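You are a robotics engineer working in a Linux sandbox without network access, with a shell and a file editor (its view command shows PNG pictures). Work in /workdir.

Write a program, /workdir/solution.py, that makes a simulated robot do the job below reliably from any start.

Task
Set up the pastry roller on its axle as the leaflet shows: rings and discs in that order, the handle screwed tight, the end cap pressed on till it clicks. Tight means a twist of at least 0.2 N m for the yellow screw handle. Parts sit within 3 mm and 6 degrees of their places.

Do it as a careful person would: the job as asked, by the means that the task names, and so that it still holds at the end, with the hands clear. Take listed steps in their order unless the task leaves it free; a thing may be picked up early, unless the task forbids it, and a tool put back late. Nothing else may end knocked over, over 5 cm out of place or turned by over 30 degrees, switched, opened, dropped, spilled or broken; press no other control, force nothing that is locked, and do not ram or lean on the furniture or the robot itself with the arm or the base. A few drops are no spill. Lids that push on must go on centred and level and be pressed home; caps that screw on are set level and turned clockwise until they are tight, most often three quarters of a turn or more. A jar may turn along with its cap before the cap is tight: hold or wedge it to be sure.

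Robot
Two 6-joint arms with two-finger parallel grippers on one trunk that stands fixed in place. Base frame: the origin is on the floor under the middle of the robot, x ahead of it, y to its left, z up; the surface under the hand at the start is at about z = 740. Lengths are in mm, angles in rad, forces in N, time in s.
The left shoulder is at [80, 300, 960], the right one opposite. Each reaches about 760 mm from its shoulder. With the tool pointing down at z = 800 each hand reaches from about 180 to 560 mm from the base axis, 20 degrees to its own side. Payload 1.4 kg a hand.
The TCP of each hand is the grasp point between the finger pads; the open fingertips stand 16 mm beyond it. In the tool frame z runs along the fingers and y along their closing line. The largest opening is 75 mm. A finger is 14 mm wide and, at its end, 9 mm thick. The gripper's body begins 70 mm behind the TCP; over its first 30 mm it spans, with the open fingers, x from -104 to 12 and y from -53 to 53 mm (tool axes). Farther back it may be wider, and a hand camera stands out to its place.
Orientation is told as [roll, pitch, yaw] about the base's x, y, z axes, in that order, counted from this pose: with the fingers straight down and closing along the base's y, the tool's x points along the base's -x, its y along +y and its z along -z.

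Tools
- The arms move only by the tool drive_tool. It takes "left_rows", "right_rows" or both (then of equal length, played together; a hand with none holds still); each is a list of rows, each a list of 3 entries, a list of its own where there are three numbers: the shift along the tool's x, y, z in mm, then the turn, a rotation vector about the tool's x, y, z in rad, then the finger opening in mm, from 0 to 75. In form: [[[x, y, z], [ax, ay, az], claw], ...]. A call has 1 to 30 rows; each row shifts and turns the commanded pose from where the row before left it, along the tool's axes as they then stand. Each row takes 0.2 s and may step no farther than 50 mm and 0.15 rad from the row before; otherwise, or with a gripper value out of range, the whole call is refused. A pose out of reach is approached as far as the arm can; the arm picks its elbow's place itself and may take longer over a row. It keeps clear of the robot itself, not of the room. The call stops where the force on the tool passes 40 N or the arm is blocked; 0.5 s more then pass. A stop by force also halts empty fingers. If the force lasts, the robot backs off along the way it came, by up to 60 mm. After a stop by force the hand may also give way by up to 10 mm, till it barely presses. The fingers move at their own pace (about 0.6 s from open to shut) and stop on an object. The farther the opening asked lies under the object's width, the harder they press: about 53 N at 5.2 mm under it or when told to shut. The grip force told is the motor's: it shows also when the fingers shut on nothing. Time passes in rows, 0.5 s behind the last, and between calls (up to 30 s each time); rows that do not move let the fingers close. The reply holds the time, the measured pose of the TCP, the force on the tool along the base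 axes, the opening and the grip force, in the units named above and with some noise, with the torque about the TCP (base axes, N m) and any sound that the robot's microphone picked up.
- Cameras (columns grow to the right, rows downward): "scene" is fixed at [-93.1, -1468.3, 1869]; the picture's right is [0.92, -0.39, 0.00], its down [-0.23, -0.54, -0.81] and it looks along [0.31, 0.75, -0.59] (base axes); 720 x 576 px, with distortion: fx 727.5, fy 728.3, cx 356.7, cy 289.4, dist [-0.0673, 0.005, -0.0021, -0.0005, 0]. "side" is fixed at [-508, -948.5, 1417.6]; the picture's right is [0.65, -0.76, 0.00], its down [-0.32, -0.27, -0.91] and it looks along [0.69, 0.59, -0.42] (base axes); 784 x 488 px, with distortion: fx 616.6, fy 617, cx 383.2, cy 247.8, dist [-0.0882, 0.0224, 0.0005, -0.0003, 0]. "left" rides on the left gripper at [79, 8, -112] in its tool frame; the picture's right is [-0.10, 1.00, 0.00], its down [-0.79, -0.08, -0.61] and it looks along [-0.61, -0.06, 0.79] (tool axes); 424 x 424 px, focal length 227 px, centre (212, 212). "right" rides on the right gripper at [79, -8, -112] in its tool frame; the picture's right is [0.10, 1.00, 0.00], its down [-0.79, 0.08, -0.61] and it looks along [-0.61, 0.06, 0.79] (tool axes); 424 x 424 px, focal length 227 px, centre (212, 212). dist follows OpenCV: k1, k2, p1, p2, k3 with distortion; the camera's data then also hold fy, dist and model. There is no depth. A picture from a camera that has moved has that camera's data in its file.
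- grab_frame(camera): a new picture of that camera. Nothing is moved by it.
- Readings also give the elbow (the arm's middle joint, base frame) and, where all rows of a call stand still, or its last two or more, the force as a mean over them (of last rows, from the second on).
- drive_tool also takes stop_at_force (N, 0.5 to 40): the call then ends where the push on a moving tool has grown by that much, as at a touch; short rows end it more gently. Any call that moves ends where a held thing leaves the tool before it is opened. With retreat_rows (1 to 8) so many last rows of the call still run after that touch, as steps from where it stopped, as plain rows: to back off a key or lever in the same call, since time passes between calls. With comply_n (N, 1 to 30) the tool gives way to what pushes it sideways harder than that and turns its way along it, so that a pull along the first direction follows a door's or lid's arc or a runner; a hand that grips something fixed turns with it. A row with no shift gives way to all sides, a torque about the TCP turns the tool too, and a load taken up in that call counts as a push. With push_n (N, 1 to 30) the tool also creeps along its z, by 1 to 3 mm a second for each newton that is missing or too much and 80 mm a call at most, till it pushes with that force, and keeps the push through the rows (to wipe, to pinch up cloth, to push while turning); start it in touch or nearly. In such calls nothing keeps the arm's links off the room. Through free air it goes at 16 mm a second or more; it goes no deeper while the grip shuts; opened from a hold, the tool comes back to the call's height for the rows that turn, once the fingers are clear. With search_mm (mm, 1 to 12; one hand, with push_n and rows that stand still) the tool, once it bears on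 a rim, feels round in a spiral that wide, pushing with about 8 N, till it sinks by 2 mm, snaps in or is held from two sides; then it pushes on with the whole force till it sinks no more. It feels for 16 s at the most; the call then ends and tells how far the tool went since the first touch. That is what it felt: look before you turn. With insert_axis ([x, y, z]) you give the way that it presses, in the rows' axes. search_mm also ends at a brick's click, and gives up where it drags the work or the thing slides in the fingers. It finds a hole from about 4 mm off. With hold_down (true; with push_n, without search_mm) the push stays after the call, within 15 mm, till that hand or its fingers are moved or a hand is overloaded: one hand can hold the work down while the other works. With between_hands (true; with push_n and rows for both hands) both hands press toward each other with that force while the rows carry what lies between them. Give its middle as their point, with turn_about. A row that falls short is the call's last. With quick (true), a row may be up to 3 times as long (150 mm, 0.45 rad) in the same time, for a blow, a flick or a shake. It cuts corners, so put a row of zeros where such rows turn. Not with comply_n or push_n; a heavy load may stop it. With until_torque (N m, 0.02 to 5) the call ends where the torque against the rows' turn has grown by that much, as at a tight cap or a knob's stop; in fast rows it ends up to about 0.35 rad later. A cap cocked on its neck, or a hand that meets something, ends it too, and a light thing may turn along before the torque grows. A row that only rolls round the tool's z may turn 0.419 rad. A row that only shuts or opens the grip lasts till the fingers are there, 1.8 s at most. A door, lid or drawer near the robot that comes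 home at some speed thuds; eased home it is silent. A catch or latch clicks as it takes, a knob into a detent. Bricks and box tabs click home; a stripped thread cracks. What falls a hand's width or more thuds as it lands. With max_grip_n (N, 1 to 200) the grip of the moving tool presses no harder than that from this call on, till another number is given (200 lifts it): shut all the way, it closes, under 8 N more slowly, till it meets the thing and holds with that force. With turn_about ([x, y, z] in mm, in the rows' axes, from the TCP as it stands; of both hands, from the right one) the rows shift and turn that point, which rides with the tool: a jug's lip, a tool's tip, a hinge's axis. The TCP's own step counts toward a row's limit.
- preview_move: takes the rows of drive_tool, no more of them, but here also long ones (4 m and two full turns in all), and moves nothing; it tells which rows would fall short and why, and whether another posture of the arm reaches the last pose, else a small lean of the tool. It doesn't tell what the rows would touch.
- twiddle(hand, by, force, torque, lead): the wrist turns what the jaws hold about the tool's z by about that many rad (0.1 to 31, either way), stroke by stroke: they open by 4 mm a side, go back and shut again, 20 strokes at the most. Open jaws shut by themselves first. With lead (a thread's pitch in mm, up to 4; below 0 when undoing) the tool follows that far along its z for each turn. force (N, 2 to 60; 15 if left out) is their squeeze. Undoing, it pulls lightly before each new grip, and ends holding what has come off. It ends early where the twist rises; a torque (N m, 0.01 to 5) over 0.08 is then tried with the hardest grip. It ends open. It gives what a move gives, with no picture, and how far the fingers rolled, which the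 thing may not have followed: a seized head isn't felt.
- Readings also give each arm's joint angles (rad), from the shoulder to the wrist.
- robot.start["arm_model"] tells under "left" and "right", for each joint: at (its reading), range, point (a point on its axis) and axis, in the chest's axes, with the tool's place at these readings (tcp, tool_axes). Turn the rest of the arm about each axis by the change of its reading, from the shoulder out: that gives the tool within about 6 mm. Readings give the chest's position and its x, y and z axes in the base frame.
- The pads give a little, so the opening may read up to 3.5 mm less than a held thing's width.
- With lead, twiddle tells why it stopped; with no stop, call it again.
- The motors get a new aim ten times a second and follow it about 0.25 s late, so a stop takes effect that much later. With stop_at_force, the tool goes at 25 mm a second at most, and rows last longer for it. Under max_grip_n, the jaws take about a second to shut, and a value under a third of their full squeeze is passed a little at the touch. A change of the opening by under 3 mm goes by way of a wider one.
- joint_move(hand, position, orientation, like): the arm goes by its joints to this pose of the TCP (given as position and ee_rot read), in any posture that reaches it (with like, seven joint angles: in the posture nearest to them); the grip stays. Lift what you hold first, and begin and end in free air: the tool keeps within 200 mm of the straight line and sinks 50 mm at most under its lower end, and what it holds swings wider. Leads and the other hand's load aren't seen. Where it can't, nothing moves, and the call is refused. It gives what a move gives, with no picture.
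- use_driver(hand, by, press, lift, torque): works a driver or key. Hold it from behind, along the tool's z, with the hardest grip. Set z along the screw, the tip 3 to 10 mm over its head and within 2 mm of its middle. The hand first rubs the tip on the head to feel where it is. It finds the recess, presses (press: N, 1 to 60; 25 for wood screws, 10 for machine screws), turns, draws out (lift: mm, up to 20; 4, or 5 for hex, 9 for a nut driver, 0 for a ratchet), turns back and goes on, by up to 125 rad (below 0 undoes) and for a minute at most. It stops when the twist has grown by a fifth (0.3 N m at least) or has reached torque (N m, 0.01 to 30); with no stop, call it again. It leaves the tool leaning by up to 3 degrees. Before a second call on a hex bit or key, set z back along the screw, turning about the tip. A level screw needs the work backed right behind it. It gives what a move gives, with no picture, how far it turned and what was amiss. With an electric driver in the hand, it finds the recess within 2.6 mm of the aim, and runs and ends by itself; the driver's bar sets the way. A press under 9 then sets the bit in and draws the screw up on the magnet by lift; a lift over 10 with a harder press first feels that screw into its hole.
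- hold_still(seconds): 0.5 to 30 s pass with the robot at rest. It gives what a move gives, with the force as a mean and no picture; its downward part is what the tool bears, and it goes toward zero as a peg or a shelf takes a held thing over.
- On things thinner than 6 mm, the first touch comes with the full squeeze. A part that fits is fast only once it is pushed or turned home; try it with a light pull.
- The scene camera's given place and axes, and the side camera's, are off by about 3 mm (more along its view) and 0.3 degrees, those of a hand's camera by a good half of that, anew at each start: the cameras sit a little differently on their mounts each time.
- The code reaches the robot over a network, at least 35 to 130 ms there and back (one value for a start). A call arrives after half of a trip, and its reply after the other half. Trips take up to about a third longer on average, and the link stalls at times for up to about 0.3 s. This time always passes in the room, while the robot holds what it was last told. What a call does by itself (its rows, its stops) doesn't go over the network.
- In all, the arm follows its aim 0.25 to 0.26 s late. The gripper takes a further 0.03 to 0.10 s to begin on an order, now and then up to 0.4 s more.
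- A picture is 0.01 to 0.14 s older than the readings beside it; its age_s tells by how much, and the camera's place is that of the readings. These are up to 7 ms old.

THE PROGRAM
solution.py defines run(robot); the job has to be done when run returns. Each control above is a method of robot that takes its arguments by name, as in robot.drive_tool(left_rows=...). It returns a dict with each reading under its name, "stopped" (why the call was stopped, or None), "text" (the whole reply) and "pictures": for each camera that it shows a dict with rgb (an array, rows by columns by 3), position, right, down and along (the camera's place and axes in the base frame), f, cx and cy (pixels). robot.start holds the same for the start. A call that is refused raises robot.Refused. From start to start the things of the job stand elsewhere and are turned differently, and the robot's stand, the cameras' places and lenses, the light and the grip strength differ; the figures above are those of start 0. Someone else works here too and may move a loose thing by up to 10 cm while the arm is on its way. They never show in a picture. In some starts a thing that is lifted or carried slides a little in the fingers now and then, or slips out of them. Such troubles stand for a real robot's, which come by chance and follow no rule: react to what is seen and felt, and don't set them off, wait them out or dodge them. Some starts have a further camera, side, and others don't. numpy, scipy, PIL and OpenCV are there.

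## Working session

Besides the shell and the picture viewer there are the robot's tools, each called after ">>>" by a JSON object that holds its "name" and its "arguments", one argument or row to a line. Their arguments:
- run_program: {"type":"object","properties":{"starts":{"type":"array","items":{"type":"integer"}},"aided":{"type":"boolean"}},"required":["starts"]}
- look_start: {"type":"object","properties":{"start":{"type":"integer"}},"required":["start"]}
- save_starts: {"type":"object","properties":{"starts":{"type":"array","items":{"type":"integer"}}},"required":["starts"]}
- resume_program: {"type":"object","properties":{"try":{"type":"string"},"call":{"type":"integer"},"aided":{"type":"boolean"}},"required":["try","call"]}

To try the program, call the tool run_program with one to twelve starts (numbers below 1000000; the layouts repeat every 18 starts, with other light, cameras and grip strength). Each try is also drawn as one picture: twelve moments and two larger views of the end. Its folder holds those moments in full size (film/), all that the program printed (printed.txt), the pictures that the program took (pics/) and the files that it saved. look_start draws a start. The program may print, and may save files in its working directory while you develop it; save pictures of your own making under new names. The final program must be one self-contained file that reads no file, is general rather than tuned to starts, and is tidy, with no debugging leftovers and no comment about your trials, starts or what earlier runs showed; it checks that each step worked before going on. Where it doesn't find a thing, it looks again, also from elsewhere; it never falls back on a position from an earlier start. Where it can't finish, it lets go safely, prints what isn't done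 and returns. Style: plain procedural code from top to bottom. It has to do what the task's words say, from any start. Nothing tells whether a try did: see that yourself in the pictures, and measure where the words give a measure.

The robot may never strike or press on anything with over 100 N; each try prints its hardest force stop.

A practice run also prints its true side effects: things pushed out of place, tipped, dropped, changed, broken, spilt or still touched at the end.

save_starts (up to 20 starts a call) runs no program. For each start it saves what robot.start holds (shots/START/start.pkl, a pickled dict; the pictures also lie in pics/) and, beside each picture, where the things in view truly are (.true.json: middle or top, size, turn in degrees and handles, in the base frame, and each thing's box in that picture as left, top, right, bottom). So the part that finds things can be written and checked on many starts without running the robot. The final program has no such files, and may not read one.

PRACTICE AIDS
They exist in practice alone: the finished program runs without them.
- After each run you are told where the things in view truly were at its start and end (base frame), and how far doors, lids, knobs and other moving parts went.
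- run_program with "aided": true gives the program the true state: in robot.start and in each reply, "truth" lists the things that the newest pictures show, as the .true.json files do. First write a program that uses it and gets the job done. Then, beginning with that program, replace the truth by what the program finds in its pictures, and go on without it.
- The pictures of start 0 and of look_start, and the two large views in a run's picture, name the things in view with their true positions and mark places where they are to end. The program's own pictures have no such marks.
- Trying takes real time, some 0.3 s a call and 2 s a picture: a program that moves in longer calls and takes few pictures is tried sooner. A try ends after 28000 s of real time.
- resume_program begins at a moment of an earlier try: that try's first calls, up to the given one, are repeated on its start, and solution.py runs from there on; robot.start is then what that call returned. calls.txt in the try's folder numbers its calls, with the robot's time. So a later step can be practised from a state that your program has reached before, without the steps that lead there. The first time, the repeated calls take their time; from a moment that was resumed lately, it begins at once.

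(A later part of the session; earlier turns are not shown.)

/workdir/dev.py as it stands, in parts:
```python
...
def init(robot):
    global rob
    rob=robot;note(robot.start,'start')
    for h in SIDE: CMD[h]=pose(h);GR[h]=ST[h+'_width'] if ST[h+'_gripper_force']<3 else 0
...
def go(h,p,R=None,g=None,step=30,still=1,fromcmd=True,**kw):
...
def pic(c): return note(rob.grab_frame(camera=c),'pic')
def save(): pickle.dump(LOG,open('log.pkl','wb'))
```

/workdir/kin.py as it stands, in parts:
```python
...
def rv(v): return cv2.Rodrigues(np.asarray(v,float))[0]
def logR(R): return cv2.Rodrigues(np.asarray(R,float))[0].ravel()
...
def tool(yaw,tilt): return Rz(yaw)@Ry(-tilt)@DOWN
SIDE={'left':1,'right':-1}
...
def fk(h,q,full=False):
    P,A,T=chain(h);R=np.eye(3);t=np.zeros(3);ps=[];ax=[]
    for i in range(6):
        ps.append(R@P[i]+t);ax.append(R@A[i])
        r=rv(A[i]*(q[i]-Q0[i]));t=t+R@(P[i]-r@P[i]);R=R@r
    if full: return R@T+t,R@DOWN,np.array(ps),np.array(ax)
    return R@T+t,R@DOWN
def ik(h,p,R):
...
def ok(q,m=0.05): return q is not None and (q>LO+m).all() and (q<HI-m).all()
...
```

>>> {"name": "run_program", "arguments": {
  "starts": [0],
  "aided": true
}}

```text
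start 0: the program ran to its end; ended at 33 s after 39 calls; force stops 0; side effects: none; picture: runs/003_start0/film.png
truly, at the start (base frame, mm): white guide ring middle [401.0, -313.0, 761.0], turned -94.0 degrees; yellow fluted disc middle [328.0, -135.0, 761.0], turned -94.0 degrees; orange ribbed ring middle [521.0, -450.0, 749.0], turned -167.0 degrees; yellow fluted disc middle [407.0, -227.0, 761.0], turned -94.0 degrees; green dotted ring middle [475.0, -41.0, 749.0], turned 1.0 degrees; yellow fluted disc middle [487.0, -320.0, 761.0], turned -94.0 degrees; blue grooved ring middle [320.0, -406.0, 749.0], turned 18.0 degrees; yellow fluted disc middle [322.0, -221.0, 761.0], turned -94.0 degrees; white guide ring middle [500.0, -148.0, 761.0], turned -94.0 degrees; yellow screw handle middle [624.0, -367.0, 772.0], turned 151.0 degrees; black end cap middle [489.0, -537.0, 749.0], turned -15.0 degrees; roller axle middle [388.0, -432.0, 844.0], turned -90.0 degrees; clear gift box middle [383.0, 278.0, 758.0], turned -90.0 degrees; yellow pineapple cookie middle [326.0, 126.0, 757.0], turned -90.0 degrees; brown cocoa cookie middle [392.0, 126.0, 757.0], turned -90.0 degrees; red divider strip middle [517.0, 373.0, 760.0], turned -90.0 degrees
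truly, at the end (base frame, mm): white guide ring middle [401.0, -313.0, 761.0], turned -94.0 degrees; yellow fluted disc middle [328.0, -135.0, 761.0], turned -94.0 degrees; orange ribbed ring middle [521.0, -450.0, 749.0], turned -167.0 degrees; yellow fluted disc middle [407.0, -227.0, 761.0], turned -94.0 degrees; green dotted ring middle [475.0, -41.0, 749.0], turned 1.0 degrees; yellow fluted disc middle [487.0, -320.0, 761.0], turned -94.0 degrees; blue grooved ring middle [320.0, -406.0, 749.0], turned 18.0 degrees; yellow fluted disc middle [322.0, -221.0, 761.0], turned -94.0 degrees; white guide ring middle [500.0, -148.0, 761.0], turned -94.0 degrees; yellow screw handle middle [624.0, -367.0, 772.0], turned 151.0 degrees; black end cap middle [489.0, -537.0, 749.0], turned -15.0 degrees; wooden peg board middle [407.0, -227.0, 751.0], turned -94.0 degrees; roller axle middle [388.0, -432.0, 844.0], turned -90.0 degrees; clear gift box middle [383.0, 278.0, 758.0], turned -90.0 degrees; yellow pineapple cookie middle [392.0, 60.0, 757.0], turned -90.0 degrees; brown cocoa cookie middle [458.0, 60.0, 757.0], turned -90.0 degrees
go right [ 350. -415. 1000.] err [0.1 0.2 1. ] [0.076 0.463 0.267] F [2.0, 1.3, 0.9] w 74.9 0.2 None t 6.4
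go right [ 388. -432.  975.] err [-5.9  2.2 -2.4] [0.331 1.102 0.21 ] F [-2.1, 0.3, -0.7] w 74.9 0.0 None t 8.0
go right [ 388. -432.  975.] err [-3.   1.2 -1.6] [0.099 0.516 0.038] F [-0.9, 0.1, -0.4] w 0.1 37.0 None t 9.5
go right [ 388. -432.  975.] err [-2.2  1.3  1.7] [ 0.371 -0.459 -0.079] F [-2.3, 2.4, -1.1] w 74.9 0.1 None t 11.2
go right [ 400. -300.  975.] err [ 1.3 -0.4 -3.3] [0.286 0.631 0.17 ] F [0.6, 0.0, 0.5] w 74.9 0.0 None t 13.1
go right [ 407. -227.  850.] err [ 2.  -1.2  5.8] [ 0.407 -0.853  0.059] F [-0.3, 0.1, 1.1] w 74.9 0.0 None t 15.0
go right [ 407. -227.  800.] err [ 2.8 -0.8  6.5] [ 0.305 -0.64   0.058] F [0.4, 0.4, 1.3] w 74.9 0.0 None t 16.4
go right [ 407. -227.  800.] err [ 0.9 -0.5 -2.6] [ 0.123  0.668 -0.036] F [1.7, 0.4, -0.3] w 74.9 0.1 None t 18.2
go right [ 407. -227.  800.] err [ 0.9 -0.3 -2.6] [ 0.073  0.658 -0.063] F [1.5, 0.2, -1.0] w 74.9 0.2 None t 19.4
go right [ 407. -227.  800.] err [ 0.8 -0.3 -2.6] [ 0.073  0.658 -0.063] F [1.1, 0.2, -0.8] w 74.9 0.1 None t 20.5
go right [ 408. -227.  800.] err [-0.2 -0.3 -2.6] [ 0.073  0.658 -0.063] F [2.0, -0.7, -1.0] w 74.9 0.1 None t 21.5
go right [ 409. -227.  800.] err [-1.2 -0.2 -2.6] [ 0.073  0.658 -0.063] F [0.9, -0.1, -0.5] w 74.9 0.1 None t 22.5
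go right [ 410. -227.  800.] err [-2.1 -0.4 -2.5] [ 0.073  0.658 -0.063] F [0.7, 0.1, -0.9] w 74.9 0.1 None t 23.5
go right [ 411. -227.  800.] err [-3.  -0.4 -2.4] [ 0.073  0.658 -0.063] F [-0.8, -0.7, 0.4] w 74.9 0.1 None t 24.5
go right [ 411. -226.  800.] err [-3.  -1.  -2.4] [0.073 0.658 0.051] F [-1.1, -0.9, -0.6] w 74.9 0.0 None t 25.5
go right [ 411. -225.  800.] err [-3.1 -1.9 -2.2] [0.073 0.658 0.051] F [-0.5, 0.9, 0.1] w 74.9 0.1 None t 26.5
go right [ 411. -224.  800.] err [-3.3 -1.8 -2. ] [0.122 0.668 0.193] F [-0.1, 0.0, 0.4] w 74.9 0.1 None t 27.5
go right [ 411. -223.  800.] err [-2.7 -1.4 -1.7] [0.144 0.556 0.308] F [-1.0, -1.0, -0.4] w 74.9 0.1 None t 28.6
go right [ 411. -223.  801.] err [-1.7 -1.4 -2.2] [0.155 0.5   0.308] F [-1.0, 0.6, -0.2] w 74.9 0.1 None t 29.6
go right [ 411. -223.  802.] err [-1.8 -1.4 -3.2] [0.155 0.5   0.308] F [0.0, 0.0, -0.7] w 74.9 0.1 None t 30.6
go right [ 411. -223.  803.] err [-2.5 -1.5 -4.4] [0.121 0.668 0.308] F [-1.0, -0.1, -1.0] w 74.9 0.1 None t 31.6
go right [ 411. -223.  804.] err [-3.6 -1.2 -5.5] [0.065 0.949 0.193] F [-0.5, -0.1, -0.3] w 74.9 0.1 None t 32.6
```

```bash
cd /workdir; ls runs/003_start0 runs/003_start0/pics; head -24 runs/003_start0/printed.txt; cat > mont.py <<'E'
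import sys,cv2,numpy as np
def mont(ims,out,cols=4,sc=1.0):
    ims=[cv2.imread(i) if isinstance(i,str) else i for i in ims]
    ims=[cv2.resize(i,None,fx=sc,fy=sc,interpolation=cv2.INTER_CUBIC if sc>1 else cv2.INTER_AREA) for i in ims]
    H=max(i.shape[0] for i in ims);W=max(i.shape[1] for i in ims);rows=-(-len(ims)//cols)
    M=np.zeros((H*rows,W*cols,3),np.uint8)
    for k,i in enumerate(ims): M[k//cols*H:k//cols*H+i.shape[0],k%cols*W:k%cols*W+i.shape[1]]=i
    cv2.imwrite(out,M)
if __name__=='__main__': mont(sys.argv[4:],sys.argv[1],int(sys.argv[2]),float(sys.argv[3]))
E
```

```text
runs/003_start0:
calls.txt
film
film.png
log.pkl
pics
printed.txt
solution.py

runs/003_start0/pics:
000_left.json
000_left.png
000_right.json
000_right.png
000_scene.json
000_scene.png
000_side.json
000_side.png
005_right.json
005_right.png
008_right.json
008_right.png
009_scene.json
009_scene.png
010_side.json
010_side.png
012_right.json
012_right.png
014_right.json
014_right.png
016_right.json
016_right.png
019_right.json
019_right.png
021_right.json
021_right.png
023_right.json
023_right.png
024_side.json
024_side.png
027_right.json
027_right.png
028_side.json
028_side.png
/workdir/runs/003_start0
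go right [ 300. -380. 1020.] err [-4.8  3.2 -0.2] [ 0.575  0.801 -0.233] F [-1.8, 0.9, -1.4] w 74.9 0.1 None t 1.5
0.8735854625701904 [] clock: 1.5
left_position: [305.7, 300.9, 1015.7]
left_ee_rot: [-0.012, -0.002, 0.002]
left_wrist_force: [0.4, 0.2, 0.3]
left_ft_torque: [0.0, 0.0, 0.0]
left_width: 75.0
left_gripper_force: 0.0
left_joint angles: [-0.009, 0.072, 0.0, 1.607, 1.459, 1.559, -0.009]
left_elbow: [100.1, 301.5, 1220.1]
right_position: [295.2, -376.8, 1019.8]
right_ee_rot: [0.01, 0.014, -0.004]
right_wrist_force: [-1.8, 0.9, -1.4]
right_ft_torque: [0.03, 0.03, -0.01]
right_width: 74.9
right_gripper_force: 0.1
right_joint angles: [-0.274, 0.091, 0.0, 1.574, 1.492, 1.564, -0.271]
right_elbow: [102.6, -310.4, 1225.2]
right joints allow a turn about the tool's z of: [2.443, -1.745]
chest position: [0.1, 0.0, 960.0]
chest axes: [[1.0, 0.0, 0.0], [0.0, 1.0, 0.0], [0.0, 0.0, 1.0]]
go right [ 300. -380. 1020.] err [-4.7  3.1 -0.1] [ 0.575  0.801 -0.233] F [-1.6, 1.1, -1.0] w 74.9 0.1 None t 2.5
go right [ 300. -380. 1020.] err [-4.7  3.1 -0.1] [ 0.575  0.801 -0.233] F [-2.5, 0.3, -2.4] w 74.9 0.0 None t 3.5
```

```bash
cd /workdir; d=runs/003_start0/pics; python3 mont.py v/a.png 3 1.6 $d/008_right.png $d/012_right.png $d/014_right.png $d/016_right.png $d/023_right.png $d/027_right.png; python3 -c "
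from mont import *
d='runs/003_start0/pics/'
mont([cv2.imread(d+f)[100:400,300:600] for f in ['010_side.png','024_side.png','028_side.png']],'v/b.png',3,2)"; sed -n 25,60p runs/003_start0/printed.txt | cut -c1-600 | grep -v ^go | tail -8
```

```text
0.8593647480010986 taken
```

View /workdir/v/a.png

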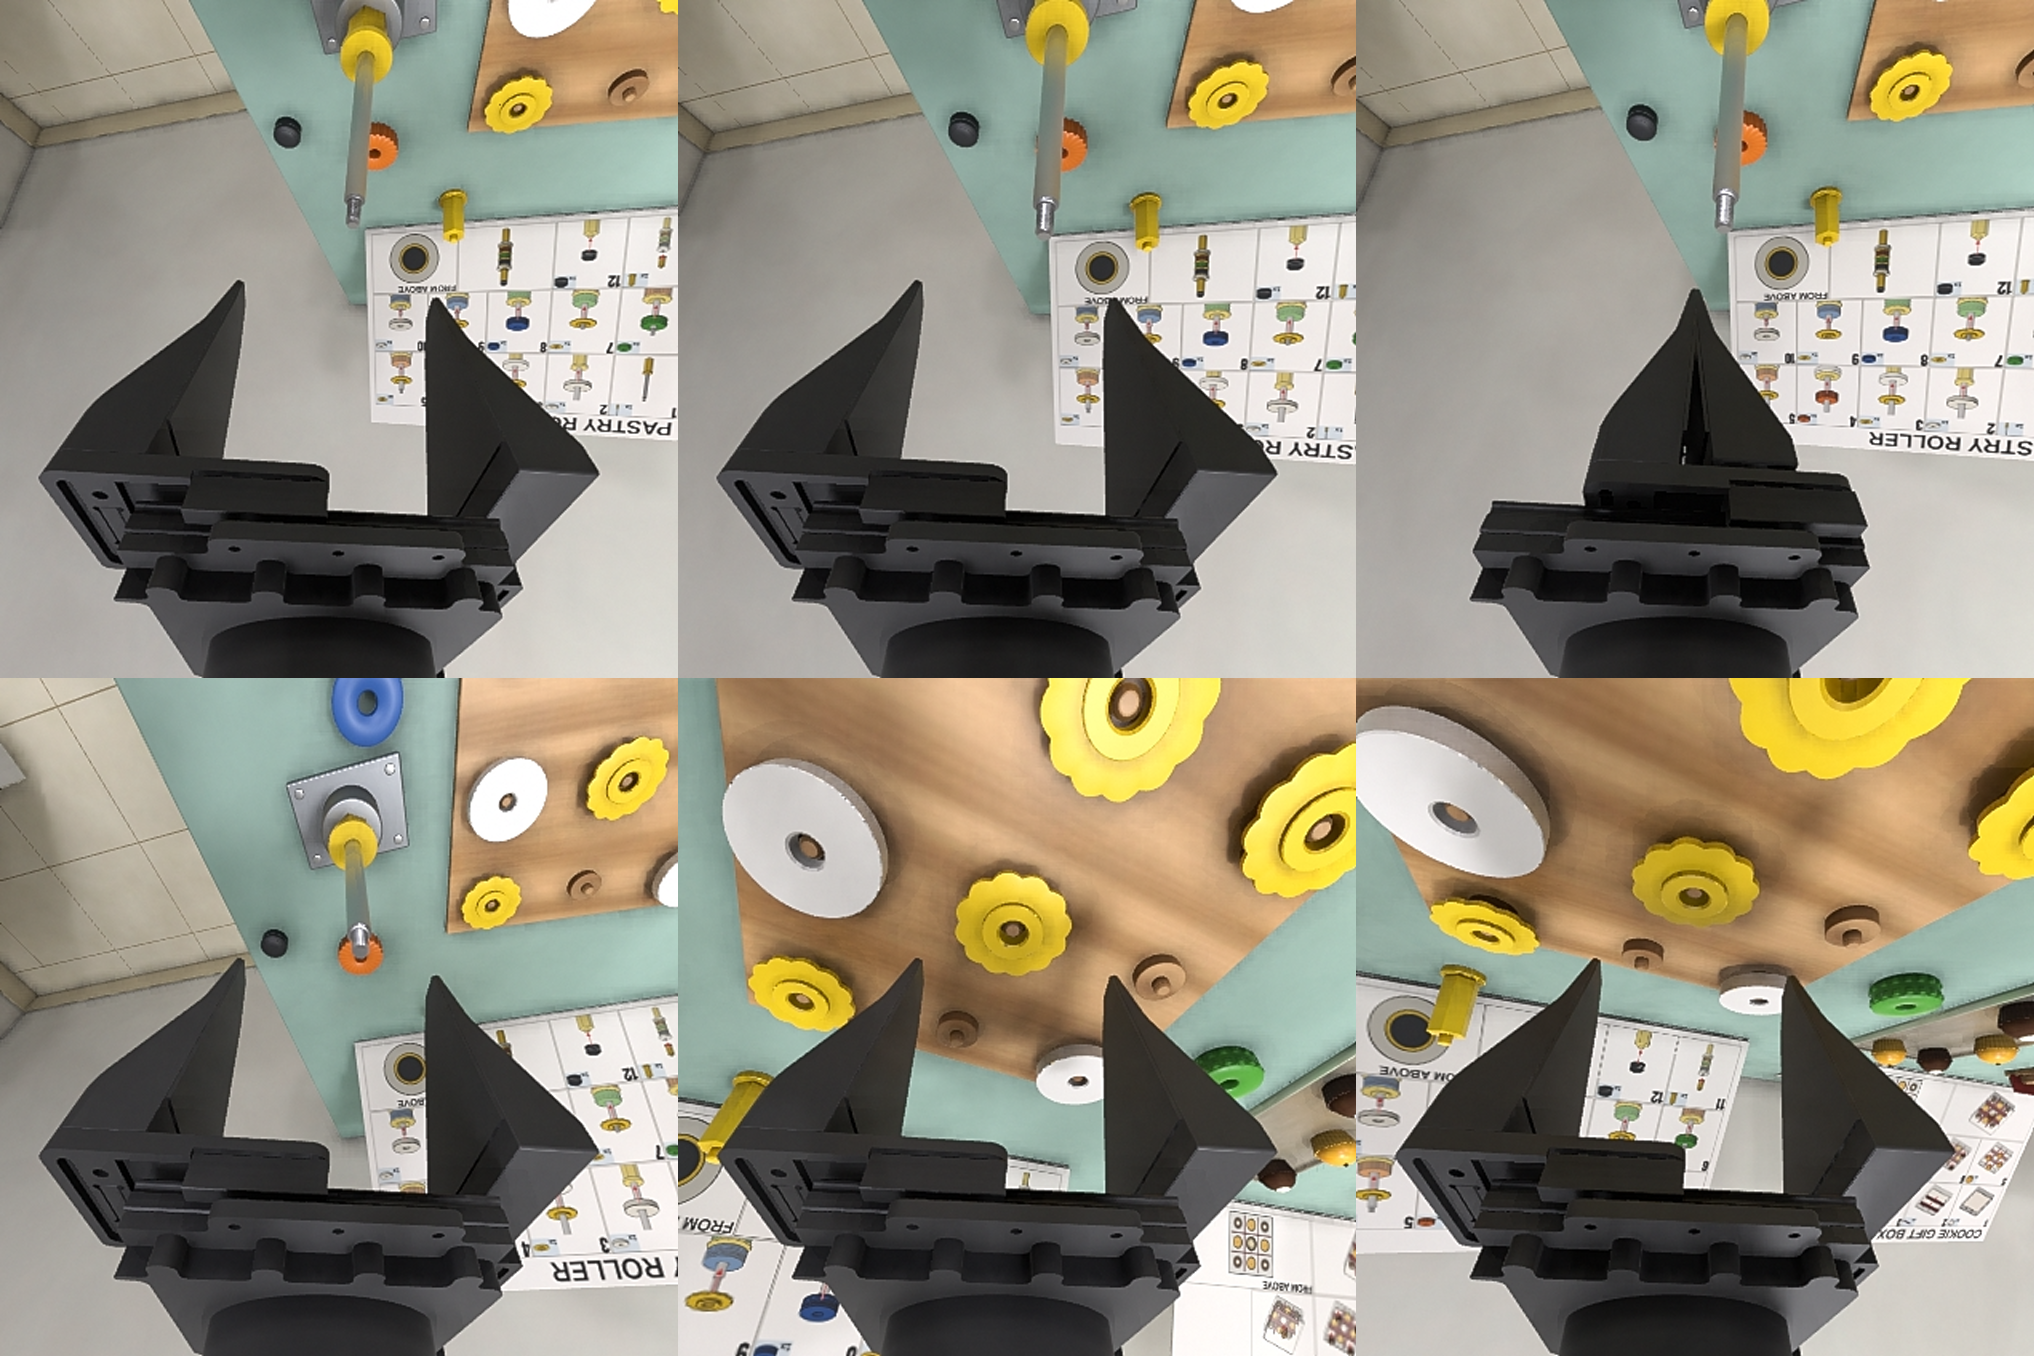

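View /workdir/v/b.png

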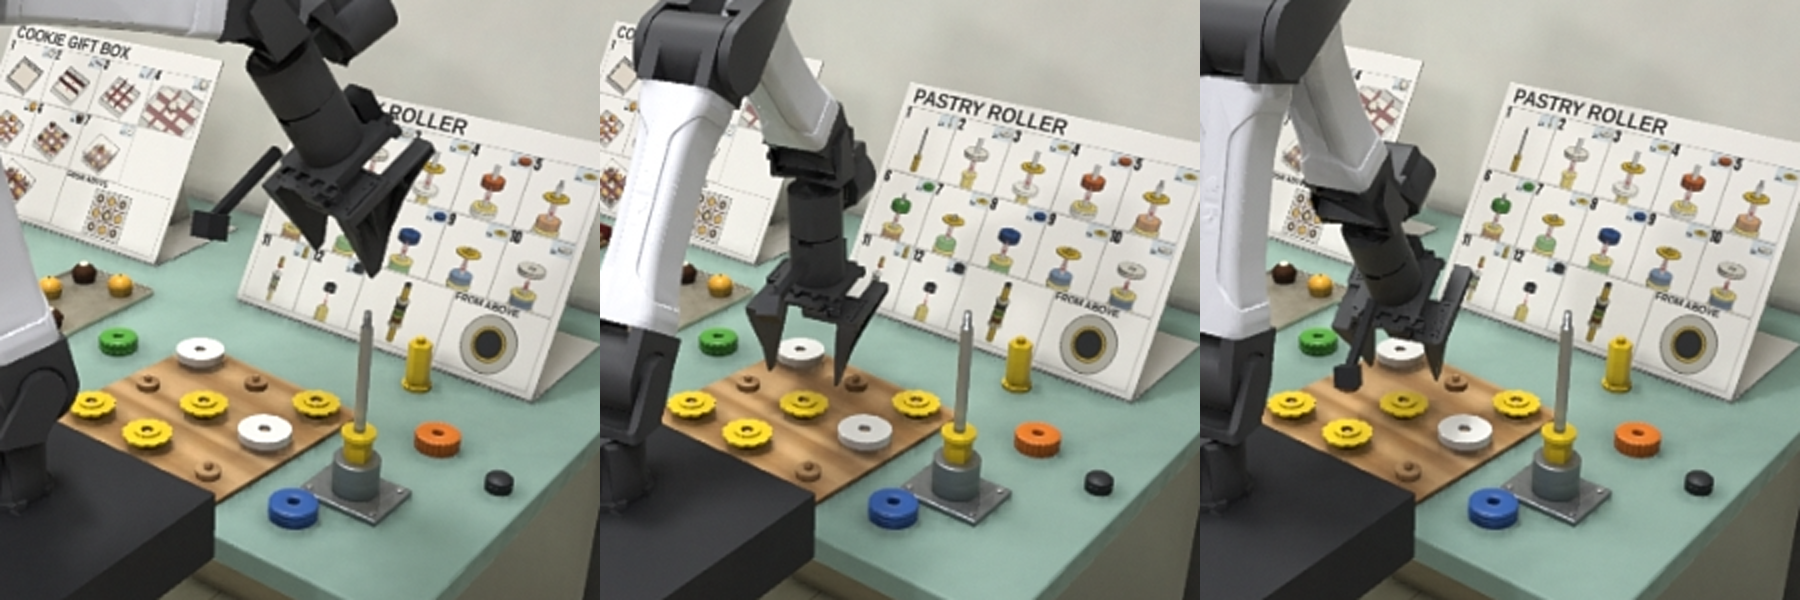

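```bash
cd /workdir; cat > t1.py <<'E'
from kin import *
import pickle
np.set_printoptions(suppress=True,linewidth=200,precision=4)
L=pickle.load(open('runs/003_start0/log.pkl','rb'))
for d in L:
    if d['tag']=='start': 
      for h in SIDE:
        c=d['pictures'][h];m=d['arm_model'][h];R=np.array(m['tool_axes']).T;p=np.array(m['tcp'])+[0,0,960]
        print(R.T@(c['position']-p),R.T@c['right'],R.T@c['down'],R.T@c['along'])
    if d['tag']=='pic': print(list(d.keys()),list(d['pictures']));break
C=np.array([79,-8,-112.]);al=np.array([-0.61,0.06,0.79]);al/=np.linalg.norm(al)
c=L[0]['pictures']['right'];m=L[0]['arm_model']['right'];R=np.array(m['tool_axes']).T
M=R.T@np.array([c['right'],c['down'],c['along']]).T
def bp(u,v,y):
    d=M@[(u/1.6-212)/227,(v/1.6-212)/227,1];return C+d*(y-C[1])/d[1]
for u,v in [(243,283),(244,310),(235,380),(224,455),(170,420),(143,452),(200,360)]: print((u,v),bp(u,v,-37.5))
for u,v in [(433,298),(427,320),(427,400),(428,515),(500,440),(518,474),(470,385)]: print((u,v),bp(u,v,37.5))
def pr(P):
    x=M.T@(np.array(P)-C);return (212+227*x[:2]/x[2])*1.6
for P in [(0,-37.5,16),(0,37.5,16),(0,0,16),(0,0,0),(7,37.5,0),(-7,37.5,0),(12,53,-70),(12,-53,-70),(-104,53,-70),(-104,-37.5,-70),(-104,37.5,-70)]: print(P,pr(P))
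E
python3 t1.py;  python3 -c "
from mont import *
d='runs/003_start0/pics/'
a=cv2.imread(d+'012_right.png');b=cv2.imread(d+'023_right.png');c=cv2.imread('shots/4/pics/000_side.png');e=cv2.imread(d+'027_right.png')
mont([a[0:160,180:340],b[40:200,20:180],b[60:220,150:310],c[80:240,370:530],e[130:290,0:160],e[100:260,250:410]],'v/b.png',3,4)"
```

```text
[  79.0128    8.4204 -111.8231] [-0.097   0.9952  0.0001] [-0.7872 -0.0767 -0.6118] [-0.609  -0.0594  0.791 ]
[  79.0584   -8.789  -112.0885] [0.098  0.9951 0.0004] [-0.7873  0.0777 -0.6116] [-0.6087  0.0596  0.7912]
['stopped', 'text', 'taken', 'truth', 'tag', 'cmd', 'pictures'] ['right']
(243, 283) [  8.9789 -37.5      8.9517]
(244, 310) [ -2.1768 -37.5      7.4528]
(235, 380) [-19.4976 -37.5    -13.8824]
(224, 455) [-34.6115 -37.5    -35.9697]
(170, 420) [ 15.73   -37.5    -62.0377]
(143, 452) [ 20.1062 -37.5    -72.9317]
(200, 360) [ 14.7445 -37.5    -41.7249]
(433, 298) [ 5.9572 37.5    15.2476]
(427, 320) [-4.5163 37.5    14.5954]
(427, 400) [-25.1482  37.5    -11.8995]
(428, 515) [-50.0593  37.5    -45.8175]
(500, 440) [ 10.6435  37.5    -57.7861]
(518, 474) [ 11.9162  37.5    -67.5948]
(470, 385) [  7.4484  37.5    -36.028 ]
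(0, -37.5, 16) [248.0332 293.969 ]
(0, 37.5, 16) [428.9679 309.2193]
(0, 0, 16) [339.8493 301.7078]
(0, 0, 0) [339.8941 324.1574]
(7, 37.5, 0) [442.0338 316.9534]
(-7, 37.5, 0) [432.4677 346.1372]
(12, 53, -70) [592.5202 487.9635]
(12, -53, -70) [ 77.8423 459.1857]
(-104, 53, -70) [444.036  640.8597]
(-104, -37.5, -70) [219.0268 634.3616]
(-104, 37.5, -70) [406.6672 639.7805]
```

View /workdir/v/b.png

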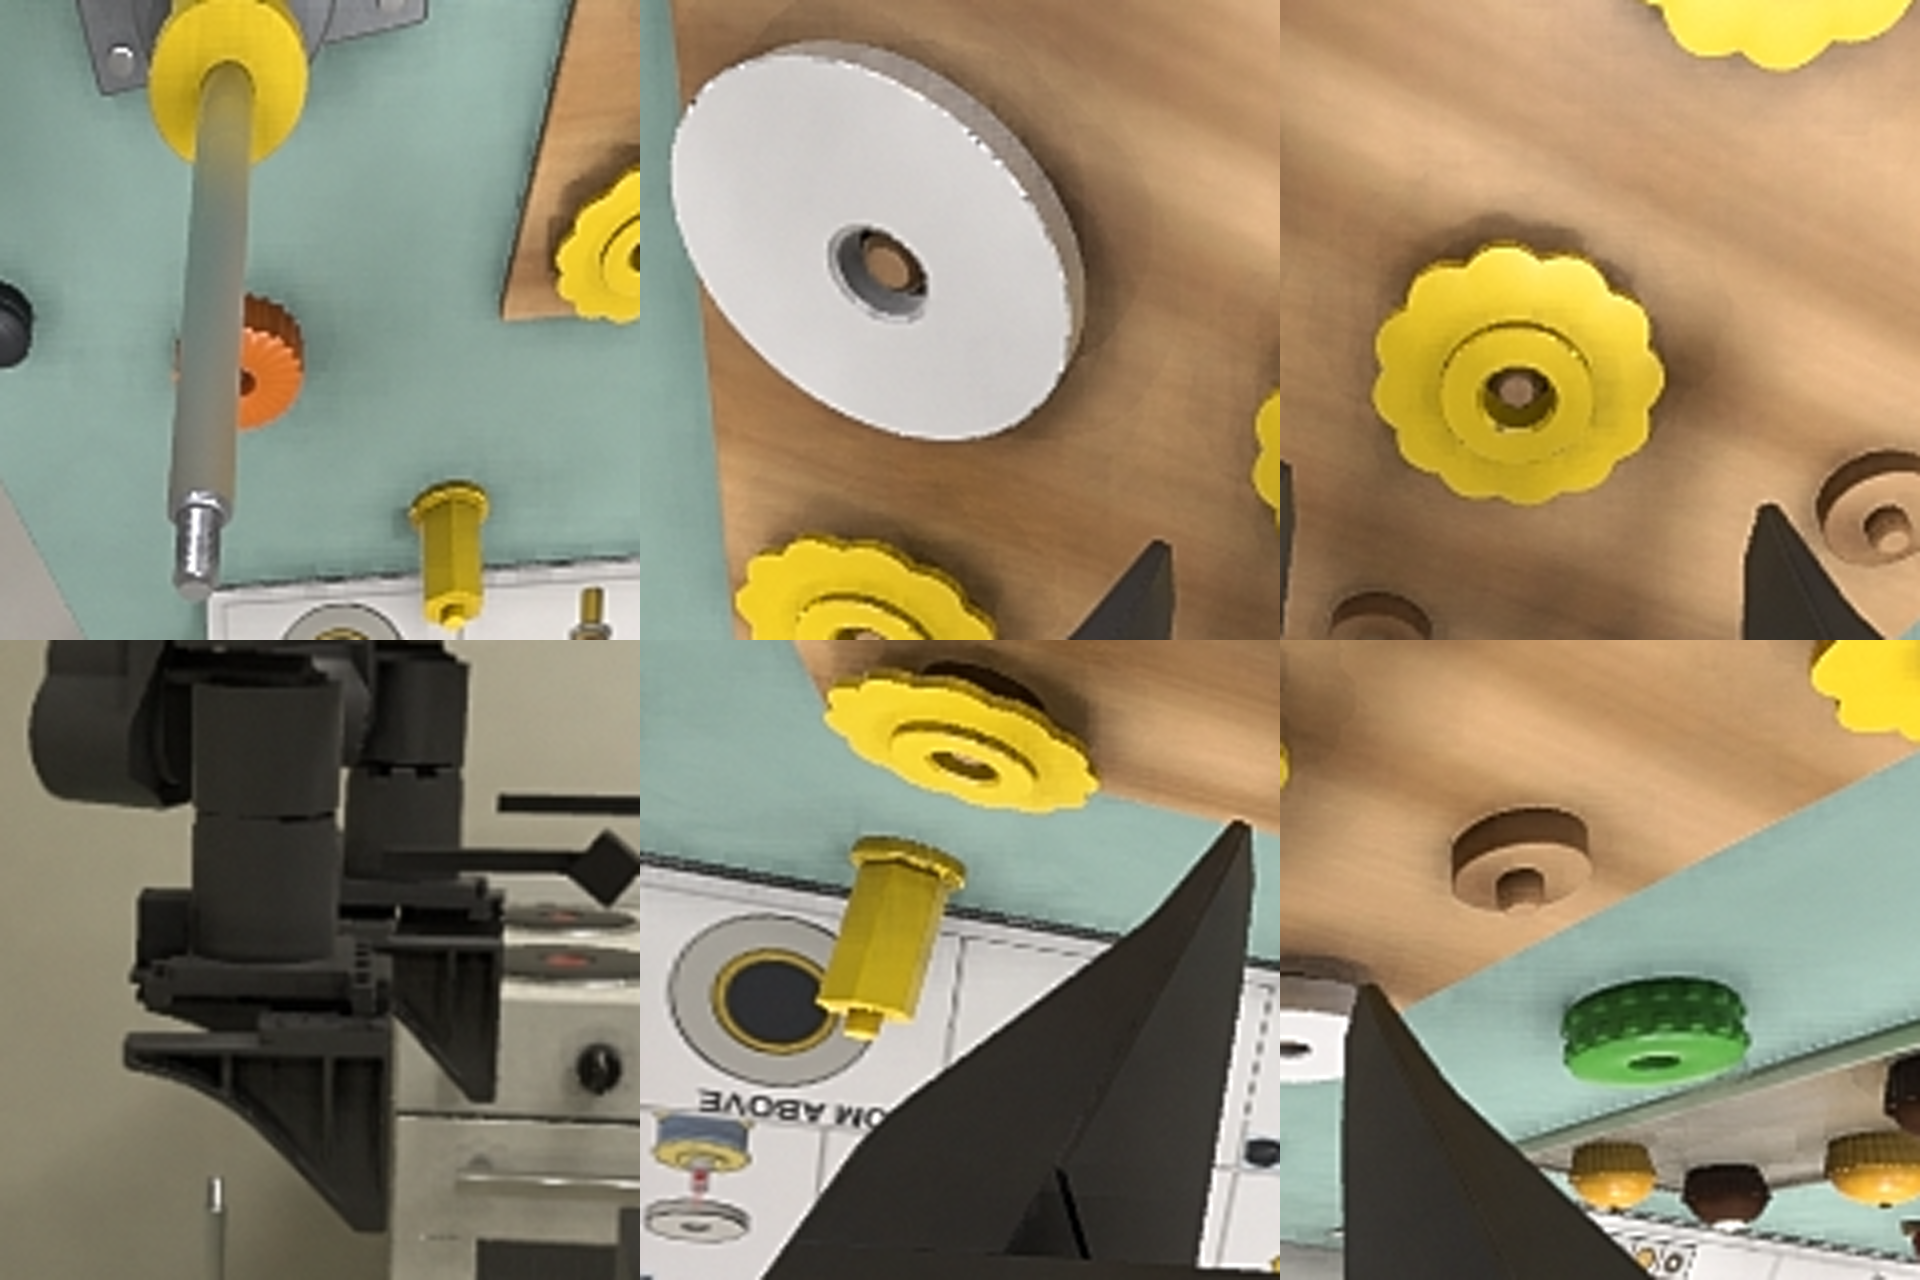

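```bash
cd /workdir; cat > t2.py <<'E'
from kin import *
import pickle
np.set_printoptions(suppress=True,linewidth=200,precision=1)
def ray(c,u,v):
    K=np.array([[c['f'],0,c['cx']],[0,c.get('fy',c['f']),c['cy']],[0,0,1]])
    x=cv2.undistortPoints(np.array([[[u,v]]],float),K,np.array(c.get('dist',np.zeros(5))))[0,0]
    return x[0]*c['right']+x[1]*c['down']+c['along']
def at(c,u,v,z): d=ray(c,u,v);return c['position']+d*(z-c['position'][2])/d[2]
def tri(a,b):
    A=np.zeros((3,3));B=np.zeros(3)
    for c,u,v in(a,b):
        d=ray(c,u,v);d/=np.linalg.norm(d);M=np.eye(3)-np.outer(d,d);A+=M;B+=M@c['position']
    return np.linalg.solve(A,B)
s=pickle.load(open('shots/0/start.pkl','rb'))['pictures'];a=s['scene'];b=s['side']
print('shelf',tri((a,277,389),(b,407,349)),tri((a,158,416),(b,299,417)),tri((a,278,412),(b,407,377)))
print('leaf',tri((a,505,380),(b,567,299)),tri((a,579,272),(b,609,173)),tri((a,479,185),(b,454,141)),at(a,422,281,740))
print('table',at(a,345,468,740),at(a,624,374,740))
E
python3 t2.py
```

```text
shelf [ 170.4 -423.4  845. ] [ -67.3 -418.7  853.6] [ 166.3 -429.5  790.5]
leaf [ 683.9 -483.4  737.9] [ 830.1 -484.7  998.7] [837.5 -56.4 995.5] [686.9 -58.5 740. ]
table [ 254.8 -575.8  740. ] [ 949.5 -571.4  740. ]
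```

```bash
cd /workdir; cat > col.py <<'E'
from kin import *
def hand_balls(h,w):
    B=[]
    for s in(-1,1):
        for z,x0,x1,th in[(9,-2,2,9),(-3,-12,3,10),(-18,-24,3,13),(-33,-34,3,16),(-48,-48,2,20),(-64,-94,2,22)]:
            for x in np.linspace(x0,x1,max(1,int((x1-x0)/14)+2 if x1-x0>5 else 1)): B.append([x,s*(w/2+th/2),z,th/2+1])
    for x in np.linspace(-90,-2,5):
        for y in np.linspace(-40,40,5): B.append([x,y,-85,16])
    for z in(-120,-145,-170): B.append([-44,0,z,33])
    for x in(5,25,45): B.append([x,8*SIDE[h],-112,9])
    B.append([79,8*SIDE[h],-112,20])
    return np.array(B,float)
def balls(h,q,w=75):
    p,R,ps,ax=fk(h,q,True);B=hand_balls(h,w);W=B.copy();W[:,:3]=B[:,:3]@R.T+p
    E=[[*(ps[2]+(ps[3]-ps[2])*t),38] for t in np.linspace(0,1,7)]+[[*(ps[4]+ax[4]*SIDE[h]*d),36] for d in(0,35,65)]+[[*(ps[3]+ps[4])/2,38]]
    return np.vstack([W,E])
def boxd(P,lo,hi):
    d=np.maximum(lo-P,P-hi);return np.linalg.norm(np.maximum(d,0),axis=1)+np.minimum(d.max(1),0)
def clear(h,p,R,axle,tyaw):
    q=ik(h,p,R)
    if not ok(q,0.1) or q[2]<0.55: return -99
    B=balls(h,q);P=B[:,:3];r=B[:,3]
    d=np.minimum(P[:,2]-800,boxd(P,np.array([-70,-425,790]),np.array([170,425,850])))
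    d=np.minimum(d,np.hypot(np.hypot(*(P[:,:2]-axle[:2]).T),np.maximum(P[:,2]-941,0))-6)
    u=(P[:,:2]-axle[:2])@[np.cos(tyaw),np.sin(tyaw)]
    d=np.minimum(d,np.maximum((298+0.57*(P[:,2]-740)-u)*0.87,P[:,2]-1000))
    d=np.minimum(d,np.hypot(P[:,0]-60,P[:,1]-300*SIDE[h])-60+1000*(np.arange(len(P))>len(P)-12))
    return (d-r).min()
E
cat > solution.py <<'E'
import sys,os,time,json
sys.path.insert(0,'/workdir')
from dev import *
from col import *
def run(robot):
    init(robot)
    T=robot.start['truth'];T=T['things'] if isinstance(T,dict) else T
    D=[t for t in T if 'disc' in t['name']];bc=np.array(D[1]['centre'])
    tyaw=np.radians(45 if D[0]['yaw']>-70 else 0)
    axle=np.array([t['centre'] for t in T if 'axle' in t['name']][0])
    rng=np.random.default_rng(int(bc[0]))
    def park(h):
        az=SIDE[h]*0.9;p=np.array([60+230*np.cos(az),300*SIDE[h]+230*np.sin(az),1060])
        p0,R0=CMD[h]
        if p0[2]<1000: go(h,[p0[0],p0[1],1000])
        go(h,p,tool(az,0.2),step=45)
    park('left');park('right');pic('scene');pic('side')
    for h in(['right','left'] if bc[1]>0 else ['right']):
        n=0
        for it in range(20000):
            tgt=bc+[*rng.uniform(-60,60,2),0]
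            p=bc+[*rng.uniform(-200,120,2),rng.uniform(70,290)]
            az=np.arctan2(p[1]-300*SIDE[h],p[0]-60)
            R=tool(az+rng.uniform(-1.1,1.1),rng.uniform(-0.1,0.85))
            C=p+R@[79,8*SIDE[h],-112];d=R.T@(tgt-C);d/=np.linalg.norm(d)
            if not(0.45<d[2] and abs(d[1])<0.3 and -0.5<d[0]<0.0): continue
            p0,R0=CMD[h];w=logR(R0.T@R)
            if min(clear(h,p0+(p-p0)*t,R0@rv(w*t),axle,tyaw) for t in np.linspace(1,0.15,10))<25: continue
            go(h,p,R,step=40,still=2);pic(h);n+=1
            if n==(26 if bc[1]>0 else 40): break
        park(h)
    save()
E
```

```text
(no output)
```

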